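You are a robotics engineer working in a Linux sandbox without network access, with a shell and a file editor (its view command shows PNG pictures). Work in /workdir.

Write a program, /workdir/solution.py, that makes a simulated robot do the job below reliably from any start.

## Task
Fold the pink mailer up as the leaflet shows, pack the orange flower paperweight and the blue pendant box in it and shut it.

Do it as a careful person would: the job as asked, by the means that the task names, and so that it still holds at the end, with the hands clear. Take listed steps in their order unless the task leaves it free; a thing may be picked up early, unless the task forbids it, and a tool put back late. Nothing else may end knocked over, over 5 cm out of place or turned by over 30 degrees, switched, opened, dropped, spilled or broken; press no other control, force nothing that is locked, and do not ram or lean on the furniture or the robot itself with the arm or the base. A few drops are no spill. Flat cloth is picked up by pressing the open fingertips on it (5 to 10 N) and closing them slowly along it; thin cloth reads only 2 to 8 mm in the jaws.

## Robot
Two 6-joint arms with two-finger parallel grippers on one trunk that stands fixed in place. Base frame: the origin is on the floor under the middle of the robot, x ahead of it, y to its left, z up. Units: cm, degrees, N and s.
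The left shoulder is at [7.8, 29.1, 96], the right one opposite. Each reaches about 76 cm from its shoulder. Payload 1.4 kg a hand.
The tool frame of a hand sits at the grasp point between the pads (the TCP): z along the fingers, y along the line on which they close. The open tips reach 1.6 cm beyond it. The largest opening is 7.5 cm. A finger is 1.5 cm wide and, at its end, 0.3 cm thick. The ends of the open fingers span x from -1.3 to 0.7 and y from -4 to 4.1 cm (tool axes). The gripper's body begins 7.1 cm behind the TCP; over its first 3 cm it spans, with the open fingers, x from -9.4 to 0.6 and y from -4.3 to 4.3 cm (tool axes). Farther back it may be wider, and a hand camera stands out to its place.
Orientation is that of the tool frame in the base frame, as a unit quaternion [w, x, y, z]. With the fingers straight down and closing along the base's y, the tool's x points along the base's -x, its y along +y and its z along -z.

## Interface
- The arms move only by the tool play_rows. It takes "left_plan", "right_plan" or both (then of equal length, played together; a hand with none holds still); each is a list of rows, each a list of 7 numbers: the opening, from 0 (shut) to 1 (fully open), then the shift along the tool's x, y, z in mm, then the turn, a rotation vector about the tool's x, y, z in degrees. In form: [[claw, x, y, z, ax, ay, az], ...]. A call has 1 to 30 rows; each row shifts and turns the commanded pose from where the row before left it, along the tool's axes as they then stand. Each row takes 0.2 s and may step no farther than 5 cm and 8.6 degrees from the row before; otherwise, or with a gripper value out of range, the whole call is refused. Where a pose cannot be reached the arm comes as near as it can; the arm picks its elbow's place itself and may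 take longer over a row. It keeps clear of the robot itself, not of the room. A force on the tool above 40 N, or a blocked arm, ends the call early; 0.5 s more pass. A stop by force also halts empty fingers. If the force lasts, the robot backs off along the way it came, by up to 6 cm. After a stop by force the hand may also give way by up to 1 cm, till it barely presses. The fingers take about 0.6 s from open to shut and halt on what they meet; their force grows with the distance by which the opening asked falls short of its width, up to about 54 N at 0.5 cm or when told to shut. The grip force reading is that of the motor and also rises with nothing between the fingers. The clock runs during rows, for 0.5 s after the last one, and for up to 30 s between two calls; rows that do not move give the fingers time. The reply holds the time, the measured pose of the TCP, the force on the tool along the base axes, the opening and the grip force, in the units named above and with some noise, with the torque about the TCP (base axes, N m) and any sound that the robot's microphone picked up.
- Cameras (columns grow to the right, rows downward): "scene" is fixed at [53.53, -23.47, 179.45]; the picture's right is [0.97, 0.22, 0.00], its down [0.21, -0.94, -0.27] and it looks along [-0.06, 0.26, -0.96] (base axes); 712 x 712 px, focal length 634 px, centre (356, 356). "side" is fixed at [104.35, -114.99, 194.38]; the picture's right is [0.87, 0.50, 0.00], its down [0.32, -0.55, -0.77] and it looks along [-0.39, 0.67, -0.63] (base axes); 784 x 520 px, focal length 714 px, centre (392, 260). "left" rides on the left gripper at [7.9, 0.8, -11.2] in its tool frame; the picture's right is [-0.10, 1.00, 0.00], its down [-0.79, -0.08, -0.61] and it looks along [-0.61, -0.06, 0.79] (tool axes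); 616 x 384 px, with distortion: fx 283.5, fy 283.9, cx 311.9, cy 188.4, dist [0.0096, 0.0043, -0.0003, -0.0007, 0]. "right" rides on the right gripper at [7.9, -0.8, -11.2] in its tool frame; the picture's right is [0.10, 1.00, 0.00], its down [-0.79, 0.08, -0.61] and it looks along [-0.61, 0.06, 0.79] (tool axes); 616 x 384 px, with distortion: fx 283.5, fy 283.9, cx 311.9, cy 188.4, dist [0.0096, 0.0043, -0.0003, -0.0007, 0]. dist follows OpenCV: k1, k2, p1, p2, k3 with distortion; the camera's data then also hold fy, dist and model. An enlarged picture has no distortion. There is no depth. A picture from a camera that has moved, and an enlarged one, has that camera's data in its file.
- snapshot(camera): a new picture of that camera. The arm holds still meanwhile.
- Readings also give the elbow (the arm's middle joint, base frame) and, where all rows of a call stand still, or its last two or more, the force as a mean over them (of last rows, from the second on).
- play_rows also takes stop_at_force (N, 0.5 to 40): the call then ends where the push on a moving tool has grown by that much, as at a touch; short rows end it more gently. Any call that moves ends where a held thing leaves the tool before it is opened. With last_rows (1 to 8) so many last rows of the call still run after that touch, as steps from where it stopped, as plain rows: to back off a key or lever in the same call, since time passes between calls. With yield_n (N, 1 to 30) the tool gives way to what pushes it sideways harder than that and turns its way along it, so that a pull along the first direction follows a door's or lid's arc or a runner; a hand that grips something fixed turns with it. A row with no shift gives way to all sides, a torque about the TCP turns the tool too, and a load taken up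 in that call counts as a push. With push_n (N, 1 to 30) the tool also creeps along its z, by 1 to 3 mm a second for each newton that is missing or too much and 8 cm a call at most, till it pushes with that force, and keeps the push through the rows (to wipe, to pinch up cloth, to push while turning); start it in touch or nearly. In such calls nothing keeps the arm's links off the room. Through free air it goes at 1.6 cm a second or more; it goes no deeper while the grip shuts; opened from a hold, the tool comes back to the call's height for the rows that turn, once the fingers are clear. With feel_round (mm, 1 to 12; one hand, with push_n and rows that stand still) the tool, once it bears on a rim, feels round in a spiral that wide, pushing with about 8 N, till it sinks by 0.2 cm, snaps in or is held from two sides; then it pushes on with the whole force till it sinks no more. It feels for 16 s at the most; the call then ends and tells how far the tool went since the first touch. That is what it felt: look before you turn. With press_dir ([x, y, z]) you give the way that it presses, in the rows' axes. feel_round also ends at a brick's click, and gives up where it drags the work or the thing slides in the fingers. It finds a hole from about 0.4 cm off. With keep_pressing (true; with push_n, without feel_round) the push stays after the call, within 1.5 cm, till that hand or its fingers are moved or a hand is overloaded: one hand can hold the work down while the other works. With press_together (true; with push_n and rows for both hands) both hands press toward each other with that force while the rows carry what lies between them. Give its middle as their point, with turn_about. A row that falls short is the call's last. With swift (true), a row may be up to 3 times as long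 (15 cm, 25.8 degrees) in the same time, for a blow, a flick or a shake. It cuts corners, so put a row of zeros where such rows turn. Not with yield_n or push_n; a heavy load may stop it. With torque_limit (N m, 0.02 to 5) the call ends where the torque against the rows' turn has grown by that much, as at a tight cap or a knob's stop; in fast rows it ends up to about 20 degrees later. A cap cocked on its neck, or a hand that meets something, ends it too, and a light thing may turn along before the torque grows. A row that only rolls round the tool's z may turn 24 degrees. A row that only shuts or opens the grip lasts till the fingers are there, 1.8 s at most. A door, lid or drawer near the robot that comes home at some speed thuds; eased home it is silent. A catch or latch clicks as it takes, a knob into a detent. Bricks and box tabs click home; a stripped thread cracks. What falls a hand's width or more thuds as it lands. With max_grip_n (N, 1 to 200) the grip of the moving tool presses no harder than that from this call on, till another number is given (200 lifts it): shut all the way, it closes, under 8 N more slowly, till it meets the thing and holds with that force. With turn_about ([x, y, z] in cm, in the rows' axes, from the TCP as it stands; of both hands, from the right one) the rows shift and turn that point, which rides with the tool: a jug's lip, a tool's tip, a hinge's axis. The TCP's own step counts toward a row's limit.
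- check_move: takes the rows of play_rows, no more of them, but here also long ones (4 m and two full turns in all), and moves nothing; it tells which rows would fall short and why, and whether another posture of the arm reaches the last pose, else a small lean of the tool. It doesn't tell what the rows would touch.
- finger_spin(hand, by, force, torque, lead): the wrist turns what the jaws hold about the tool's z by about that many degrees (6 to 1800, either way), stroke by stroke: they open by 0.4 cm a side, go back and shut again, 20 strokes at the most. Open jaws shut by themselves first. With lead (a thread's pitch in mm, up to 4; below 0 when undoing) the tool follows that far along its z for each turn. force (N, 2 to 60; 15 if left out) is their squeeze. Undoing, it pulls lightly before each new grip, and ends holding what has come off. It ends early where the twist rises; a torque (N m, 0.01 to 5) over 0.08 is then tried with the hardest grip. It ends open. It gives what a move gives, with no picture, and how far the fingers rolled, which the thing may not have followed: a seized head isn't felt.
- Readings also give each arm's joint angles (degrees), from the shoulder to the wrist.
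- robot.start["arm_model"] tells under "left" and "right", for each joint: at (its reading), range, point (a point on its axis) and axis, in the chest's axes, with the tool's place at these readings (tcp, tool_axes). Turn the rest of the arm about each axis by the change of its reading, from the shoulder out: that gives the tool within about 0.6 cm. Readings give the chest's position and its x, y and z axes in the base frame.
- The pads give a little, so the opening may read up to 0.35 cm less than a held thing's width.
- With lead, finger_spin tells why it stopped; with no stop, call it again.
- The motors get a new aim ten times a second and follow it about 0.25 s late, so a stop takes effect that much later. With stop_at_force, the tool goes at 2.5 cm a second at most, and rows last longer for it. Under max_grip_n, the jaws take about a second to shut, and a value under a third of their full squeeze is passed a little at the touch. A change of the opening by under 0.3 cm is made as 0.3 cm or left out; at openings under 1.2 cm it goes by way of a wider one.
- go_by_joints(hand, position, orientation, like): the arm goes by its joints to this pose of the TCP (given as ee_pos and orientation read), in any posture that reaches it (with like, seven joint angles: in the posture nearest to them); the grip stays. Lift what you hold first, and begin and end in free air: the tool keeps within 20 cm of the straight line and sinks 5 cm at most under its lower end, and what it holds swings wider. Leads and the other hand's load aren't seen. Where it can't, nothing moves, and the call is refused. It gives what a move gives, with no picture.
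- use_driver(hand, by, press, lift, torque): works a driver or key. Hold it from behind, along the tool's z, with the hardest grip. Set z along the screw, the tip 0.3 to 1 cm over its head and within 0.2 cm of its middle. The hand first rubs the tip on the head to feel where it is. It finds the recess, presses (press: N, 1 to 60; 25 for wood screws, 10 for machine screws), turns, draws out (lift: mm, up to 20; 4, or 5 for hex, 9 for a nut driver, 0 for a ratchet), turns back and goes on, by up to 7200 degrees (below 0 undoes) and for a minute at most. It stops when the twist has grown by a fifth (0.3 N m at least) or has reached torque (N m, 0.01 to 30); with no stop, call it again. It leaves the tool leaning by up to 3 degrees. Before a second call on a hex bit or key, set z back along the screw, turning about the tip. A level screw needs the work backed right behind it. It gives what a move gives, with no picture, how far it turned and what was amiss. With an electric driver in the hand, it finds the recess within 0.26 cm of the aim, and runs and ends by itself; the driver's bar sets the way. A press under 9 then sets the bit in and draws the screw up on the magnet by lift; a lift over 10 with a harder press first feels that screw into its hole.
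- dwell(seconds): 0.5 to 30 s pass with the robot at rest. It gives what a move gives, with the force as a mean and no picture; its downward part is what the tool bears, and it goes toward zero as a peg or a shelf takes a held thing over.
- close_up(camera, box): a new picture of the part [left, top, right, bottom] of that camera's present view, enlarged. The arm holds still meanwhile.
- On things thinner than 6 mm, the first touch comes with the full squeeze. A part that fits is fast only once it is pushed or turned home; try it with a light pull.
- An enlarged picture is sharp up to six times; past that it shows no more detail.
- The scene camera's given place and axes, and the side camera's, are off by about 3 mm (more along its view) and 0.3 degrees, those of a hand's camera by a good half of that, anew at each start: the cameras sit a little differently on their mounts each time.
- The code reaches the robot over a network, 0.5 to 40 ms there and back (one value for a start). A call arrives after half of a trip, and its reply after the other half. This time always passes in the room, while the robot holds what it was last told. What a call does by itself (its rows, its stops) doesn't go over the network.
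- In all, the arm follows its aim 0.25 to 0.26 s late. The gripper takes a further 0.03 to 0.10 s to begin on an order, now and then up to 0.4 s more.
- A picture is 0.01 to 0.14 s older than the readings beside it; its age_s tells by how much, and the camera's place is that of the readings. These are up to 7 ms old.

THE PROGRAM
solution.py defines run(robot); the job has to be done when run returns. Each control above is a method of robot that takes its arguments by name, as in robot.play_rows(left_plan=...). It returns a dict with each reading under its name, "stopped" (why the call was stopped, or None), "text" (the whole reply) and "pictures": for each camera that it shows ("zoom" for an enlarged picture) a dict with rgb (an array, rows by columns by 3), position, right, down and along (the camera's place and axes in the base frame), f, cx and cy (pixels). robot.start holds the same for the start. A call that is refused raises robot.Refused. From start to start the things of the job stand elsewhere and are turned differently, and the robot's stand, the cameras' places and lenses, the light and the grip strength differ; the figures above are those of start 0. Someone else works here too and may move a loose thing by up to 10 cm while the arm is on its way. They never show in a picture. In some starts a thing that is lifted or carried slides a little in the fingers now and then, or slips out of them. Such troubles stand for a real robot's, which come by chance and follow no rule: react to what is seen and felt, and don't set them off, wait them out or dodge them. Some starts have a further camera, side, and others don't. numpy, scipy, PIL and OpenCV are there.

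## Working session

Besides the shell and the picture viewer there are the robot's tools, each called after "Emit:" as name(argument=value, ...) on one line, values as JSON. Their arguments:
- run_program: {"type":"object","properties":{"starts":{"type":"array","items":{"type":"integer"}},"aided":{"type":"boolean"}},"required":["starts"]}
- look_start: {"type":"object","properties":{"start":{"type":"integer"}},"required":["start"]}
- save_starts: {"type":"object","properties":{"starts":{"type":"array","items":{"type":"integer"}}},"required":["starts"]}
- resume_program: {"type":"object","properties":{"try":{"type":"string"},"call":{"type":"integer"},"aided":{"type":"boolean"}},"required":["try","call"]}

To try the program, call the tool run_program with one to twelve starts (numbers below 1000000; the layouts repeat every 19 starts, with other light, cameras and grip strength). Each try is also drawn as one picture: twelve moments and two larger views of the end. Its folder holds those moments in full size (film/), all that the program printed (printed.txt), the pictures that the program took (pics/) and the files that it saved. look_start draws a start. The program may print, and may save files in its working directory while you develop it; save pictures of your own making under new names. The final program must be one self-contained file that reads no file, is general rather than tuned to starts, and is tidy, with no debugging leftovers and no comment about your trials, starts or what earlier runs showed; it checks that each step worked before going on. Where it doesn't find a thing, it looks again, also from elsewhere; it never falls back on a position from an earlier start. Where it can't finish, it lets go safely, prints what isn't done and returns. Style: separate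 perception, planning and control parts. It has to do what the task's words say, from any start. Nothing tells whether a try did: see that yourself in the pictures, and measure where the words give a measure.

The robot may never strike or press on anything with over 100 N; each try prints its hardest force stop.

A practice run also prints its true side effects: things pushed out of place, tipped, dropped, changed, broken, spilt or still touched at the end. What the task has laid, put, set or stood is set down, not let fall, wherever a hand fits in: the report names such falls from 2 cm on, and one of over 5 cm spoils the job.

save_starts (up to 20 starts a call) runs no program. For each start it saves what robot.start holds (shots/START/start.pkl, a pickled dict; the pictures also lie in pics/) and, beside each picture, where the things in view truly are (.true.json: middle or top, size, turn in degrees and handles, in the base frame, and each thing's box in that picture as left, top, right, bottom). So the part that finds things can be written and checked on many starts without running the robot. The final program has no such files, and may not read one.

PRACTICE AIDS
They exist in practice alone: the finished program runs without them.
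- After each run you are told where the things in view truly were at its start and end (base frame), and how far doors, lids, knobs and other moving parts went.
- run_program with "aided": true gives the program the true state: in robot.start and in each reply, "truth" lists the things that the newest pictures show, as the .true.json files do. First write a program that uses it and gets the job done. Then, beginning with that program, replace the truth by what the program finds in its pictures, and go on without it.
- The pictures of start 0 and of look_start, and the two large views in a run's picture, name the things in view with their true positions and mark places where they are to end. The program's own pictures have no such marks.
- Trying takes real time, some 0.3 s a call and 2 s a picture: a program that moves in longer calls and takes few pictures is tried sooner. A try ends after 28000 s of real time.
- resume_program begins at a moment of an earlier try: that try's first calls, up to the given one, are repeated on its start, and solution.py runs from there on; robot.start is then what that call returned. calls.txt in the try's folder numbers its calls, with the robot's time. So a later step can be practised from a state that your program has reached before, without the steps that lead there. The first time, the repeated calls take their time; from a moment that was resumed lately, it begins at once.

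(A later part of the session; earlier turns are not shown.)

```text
MARK 563  stage 6 t 0 real 1815
  plan right 44
LOOK [ 42.81  13.78 -82.4 ] FW=91 BW=89 L=-1 RFE=96 RBE=91 ROW=91 RWT=80 RIW=100 RLW=-1 LFE=92 LBE=88 LOW=90 LWT=80 LIW=100 cpu 2.8
TRUE [ 42.3  13.4 -83. ] FW=90 BW=90 L=-1 RFE=89 RBE=89 ROW=90 RWT=82 RIW=97 RLW=-1 LFE=89 LBE=89 LOW=90 LWT=81 LIW=98 | err [0.51 0.38 0.6 ] RFE=7
MARK 583  stage 6 t 0 real 1857
  plan left 19
LOOK [  49.7    26.31 -143.27] FW=58 BW=80 L=-2 TF=-1 RFE=68 RBE=-28 ROW=64 RWT=88 RIW=100 RLW=-8 LFE=83 LBE=88 LOW=90 LWT=80 LIW=100 LLW=122 cpu 36.0
TRUE [  28.4   28.3 -146. ] FW=88 BW=90 L=-1 RFE=89 RBE=89 ROW=90 RWT=82 RIW=97 RLW=-1 LFE=89 LBE=89 LOW=89 LWT=82 LIW=98 | err [21.3  -1.99  2.73] FW=-31 BW=-10 RFE=-21 RBE=-117 ROW=-26 RWT=6 RLW=-7 LFE=-6 LLW=122
MARK 606  stage 6 t 0 real 1981
  plan left 12
Trying to pack: the orange flower paperweight isn't where it was
LOOK [  49.69   26.4  -143.33] FW=58 BW=80 L=-3 TF=-5 RFE=48 RBE=-28 ROW=64 RWT=88 RIW=100 RLW=-12 LFE=84 LBE=88 LOW=91 LWT=80 LIW=100 LLW=123 cpu 14.9
TRUE [ 59.6  -9.1 115. ] FW=89 BW=90 L=-1 RFE=89 RBE=89 ROW=90 RWT=82 RIW=97 RLW=-1 LFE=89 LBE=89 LOW=90 LWT=82 LIW=98 | err [  -9.91   35.5  -258.33] FW=-31 BW=-10 TF=-6 RFE=-41 RBE=-117 ROW=-26 RWT=6 RIW=3 RLW=-11 LFE=-6 LLW=123
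MARK 641  stage 6 t 0 real 2100
STUCK the blue pendant box isn't to be seen

start 123: the program ran to its end; ended at 1070 s after 577 calls; force stops 0; side effects: pm weight on the floor; pm box back is still touched; pm box lid is still touched; picture: runs/107_start123/film.png
truly, at the start (base frame, cm): pink mailer middle [41.8, 21.4, 74.1], turned -86.0 degrees; orange flower paperweight middle [52.8, -17.4, 76.2], turned -56.0 degrees; pink mailer inside top [42.2, 21.4, 74.3], turned -86.0 degrees; blue pendant box middle [61.5, -11.5, 76.1], turned -51.0 degrees; pink mailer front wall middle [34.1, 20.8, 74.1], turned to 0.0 degrees (shut 90.0, open 0.0); pink mailer right front ear middle [35.0, 10.1, 74.1], turned to -0.0 degrees (shut 90.0, open 0.0); pink mailer left front ear middle [33.4, 31.5, 74.1], turned to -0.0 degrees (shut 90.0, open 0.0); pink mailer right outer wall middle [42.7, 9.9, 74.1], turned to -0.0 degrees (shut 90.0, open 0.0); pink mailer right wall top middle [42.9, 6.9, 74.1], turned to -0.0 degrees (shut 90.0, open 0.0); pink mailer right inner wall middle [43.1, 4.0, 74.1], turned to -0.0 degrees (shut 90.0, open 0.0); pink mailer left outer wall middle [41.0, 32.8, 74.1], turned to -0.0 degrees (shut 90.0, open 0.0); pink mailer back wall middle [49.6, 21.9, 74.1], turned to -0.0 degrees (shut 90.0, open 0.0); pink mailer left wall top middle [40.8, 35.8, 74.1], turned to -0.0 degrees (shut 90.0, open 0.0); pink mailer right back ear middle [50.3, 11.2, 74.1], turned to 0.0 degrees (shut 90.0, open 0.0); pink mailer left inner wall middle [40.6, 38.7, 74.1], turned to -0.0 degrees (shut 90.0, open 0.0); pink mailer left back ear middle [48.7, 32.6, 74.1], turned to 0.0 degrees (shut 90.0, open 0.0)
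truly, at the end (base frame, cm): pink mailer middle [23.5, 37.3, 81.3], turned 179.0 degrees; orange flower paperweight middle [27.9, -5.0, 1.1], turned -144.0 degrees; pink mailer inside top [23.2, 37.2, 81.1], turned 179.0 degrees; blue pendant box middle [24.2, 36.1, 75.7], turned -178.0 degrees; pink mailer right front ear middle [23.0, 34.8, 90.3], turned to 89.4 degrees (shut 90.0, open 0.0); pink mailer right outer wall middle [20.2, 34.7, 89.5], turned to 89.5 degrees (shut 90.0, open 0.0); pink mailer right wall top middle [20.3, 32.0, 89.2], turned to 80.9 degrees (shut 90.0, open 0.0); pink mailer right inner wall middle [20.4, 34.5, 88.8], turned to 98.2 degrees (shut 90.0, open 0.0); pink mailer right back ear middle [17.6, 34.9, 88.1], turned to 89.4 degrees (shut 90.0, open 0.0); pink mailer front wall middle [28.3, 34.7, 83.2], turned to 89.4 degrees (shut 90.0, open 0.0); pink mailer right lid wing middle [15.1, 27.0, 88.3], turned to -1.1 degrees (shut 90.0, open 0.0); pink mailer back wall middle [18.7, 34.7, 79.3], turned to 89.9 degrees (shut 90.0, open 0.0); pink mailer lid middle [18.7, 27.0, 79.4], turned to 0.9 degrees (shut 90.0, open 0.0); pink mailer left front ear middle [29.5, 34.7, 74.5], turned to 89.4 degrees (shut 90.0, open 0.0); pink mailer tuck flap middle [18.8, 19.8, 79.5], turned to 0.1 degrees (shut 90.0, open 0.0); pink mailer left inner wall middle [26.6, 34.4, 73.7], turned to 96.9 degrees (shut 90.0, open 0.0)
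truly, parts that move: pink mailer front wall turns from 90 (shut) to 0 (open) degrees: 0 at the start, 0 to 159.3 on the way, 89.4 at the end; pink mailer right front ear turns from 90 (shut) to 0 (open) degrees: -0 at the start, -73.3 to 153.9 on the way, 89.4 at the end; pink mailer left front ear turns from 90 (shut) to 0 (open) degrees: -0 at the start, -73.3 to 156.8 on the way, 89.4 at the end; pink mailer right outer wall turns from 90 (shut) to 0 (open) degrees: -0 at the start, -0.1 to 90.7 on the way, 89.5 at the end; pink mailer right wall top turns from 90 (shut) to 0 (open) degrees: -0 at the start, -0.3 to 97.3 on the way, 80.9 at the end; pink mailer right inner wall turns from 90 (shut) to 0 (open) degrees: -0 at the start, -0.1 to 108.2 on the way, 98.2 at the end; pink mailer left outer wall turns from 90 (shut) to 0 (open) degrees: -0 at the start, -0 to 90.6 on the way, 89.5 at the end; pink mailer back wall turns from 90 (shut) to 0 (open) degrees: -0 at the start, -0.1 to 90.4 on the way, 89.9 at the end
   in_place [0.   0.   0.04] 0.90 346
LOOK [ 40.37  20.63 -87.2 ] FW=87 BW=40 L=-1 TF=1 RFE=93 RBE=93 ROW=-1 RWT=1 RIW=16 LFE=94 LBE=89 LWT=-3 LIW=22 LLW=1 cpu 2.3
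TRUE [ 40.8  20.5 -87. ] FW=86 BW=40 RFE=92 RBE=92 RIW=16 LFE=93 LBE=88 LIW=18 | err [-0.43  0.13 -0.2 ] LIW=4
MARK 349  stage 4 t 0 real 1132
STAGE roll in the sides
STEP roll in the right side call 349
  plan right 23
   in_place [-0.02 -0.    0.06] 0.89 285
TEXT 404 ['heard: click']
LOOK [ 40.01  19.99 -85.43] FW=89 BW=90 L=-2 RFE=93 RBE=88 ROW=90 RWT=80 RIW=100 RLW=-2 LFE=94 LBE=89 LWT=-3 LIW=22 LLW=1 cpu 9.1
TRUE [ 40.5  19.8 -85. ] FW=89 BW=90 RFE=89 RBE=89 ROW=90 RWT=80 RIW=99 RLW=-1 LFE=93 LBE=88 LIW=18 | err [-0.49  0.19 -0.43] RFE=4 LIW=4
MARK 415  stage 5 t 0 real 1344
STEP roll in the left side call 415
  plan left 21
   in_place [-0.   -0.01 -0.01] 0.92 262
TEXT 469 ['heard: click']
LOOK [ 40.01  19.82 -85.86] FW=90 BW=89 RFE=93 RBE=88 ROW=90 RWT=80 RIW=100 RLW=-1 LFE=94 LBE=89 LOW=90 LWT=80 LIW=100 LLW=1 cpu 5.5
TRUE [ 40.5  19.6 -86. ] FW=89 BW=89 RFE=89 RBE=89 ROW=90 RWT=81 RIW=98 RLW=-1 LFE=89 LBE=89 LOW=90 LWT=81 LIW=98 | err [-0.49  0.22  0.14] RFE=4 LFE=5
MARK 480  stage 5 t 0 real 1540
STAGE pack the paperweight and the pendant box
  plan right 13
LOOK [ 39.85  19.53 -84.41] FW=90 BW=89 RFE=93 RBE=88 ROW=90 RWT=80 RIW=100 RLW=-1 LFE=92 LBE=89 LOW=91 LWT=80 LIW=100 LLW=1 cpu 2.8
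TRUE [ 40.3  19.3 -84. ] FW=89 BW=89 RFE=89 RBE=89 ROW=90 RWT=81 RIW=98 RLW=-1 LFE=89 LBE=89 LOW=90 LWT=81 LIW=98 | err [-0.45  0.23 -0.41] RFE=4
MARK 501  stage 6 t 0 real 1584
  plan right 33
LOOK [ 39.86  19.53 -84.4 ] FW=90 BW=89 RFE=93 RBE=88 ROW=90 RWT=80 RIW=100 RLW=-1 LFE=92 LBE=89 LOW=91 LWT=80 LIW=100 LLW=1 cpu 2.7
TRUE [ 40.3  19.3 -84. ] FW=89 BW=89 RFE=89 RBE=89 ROW=90 RWT=81 RIW=98 RLW=-1 LFE=89 LBE=89 LOW=90 LWT=81 LIW=98 | err [-0.44  0.23 -0.4 ] RFE=4
MARK 521  stage 6 t 0 real 1639
  plan left 18
LOOK [28.55 30.58 15.81] FW=72 BW=89 TF=-13 RFE=84 RBE=88 ROW=84 RWT=80 RIW=100 RLW=52 LFE=112 LBE=72 LOW=48 LWT=-12 LIW=24 LLW=76 cpu 19.6
TRUE [  29.2   28.  -147. ] FW=89 BW=89 RFE=89 RBE=89 ROW=90 RWT=81 RIW=98 RLW=-1 LFE=89 LBE=89 LOW=89 LWT=82 LIW=97 | err [ -0.65   2.58 162.81] FW=-17 TF=-13 RFE=-5 ROW=-6 RLW=53 LFE=23 LBE=-17 LOW=-41 LWT=-94 LIW=-73 LLW=75
MARK 545  stage 6 t 0 real 1758
TEXT 550 ['the right forearm leant on something, up to 12 N', 'heard: thud, thud']
TEXT 559 ['heard: thud, thud']
STUCK the blue pendant box isn't to be seen
```

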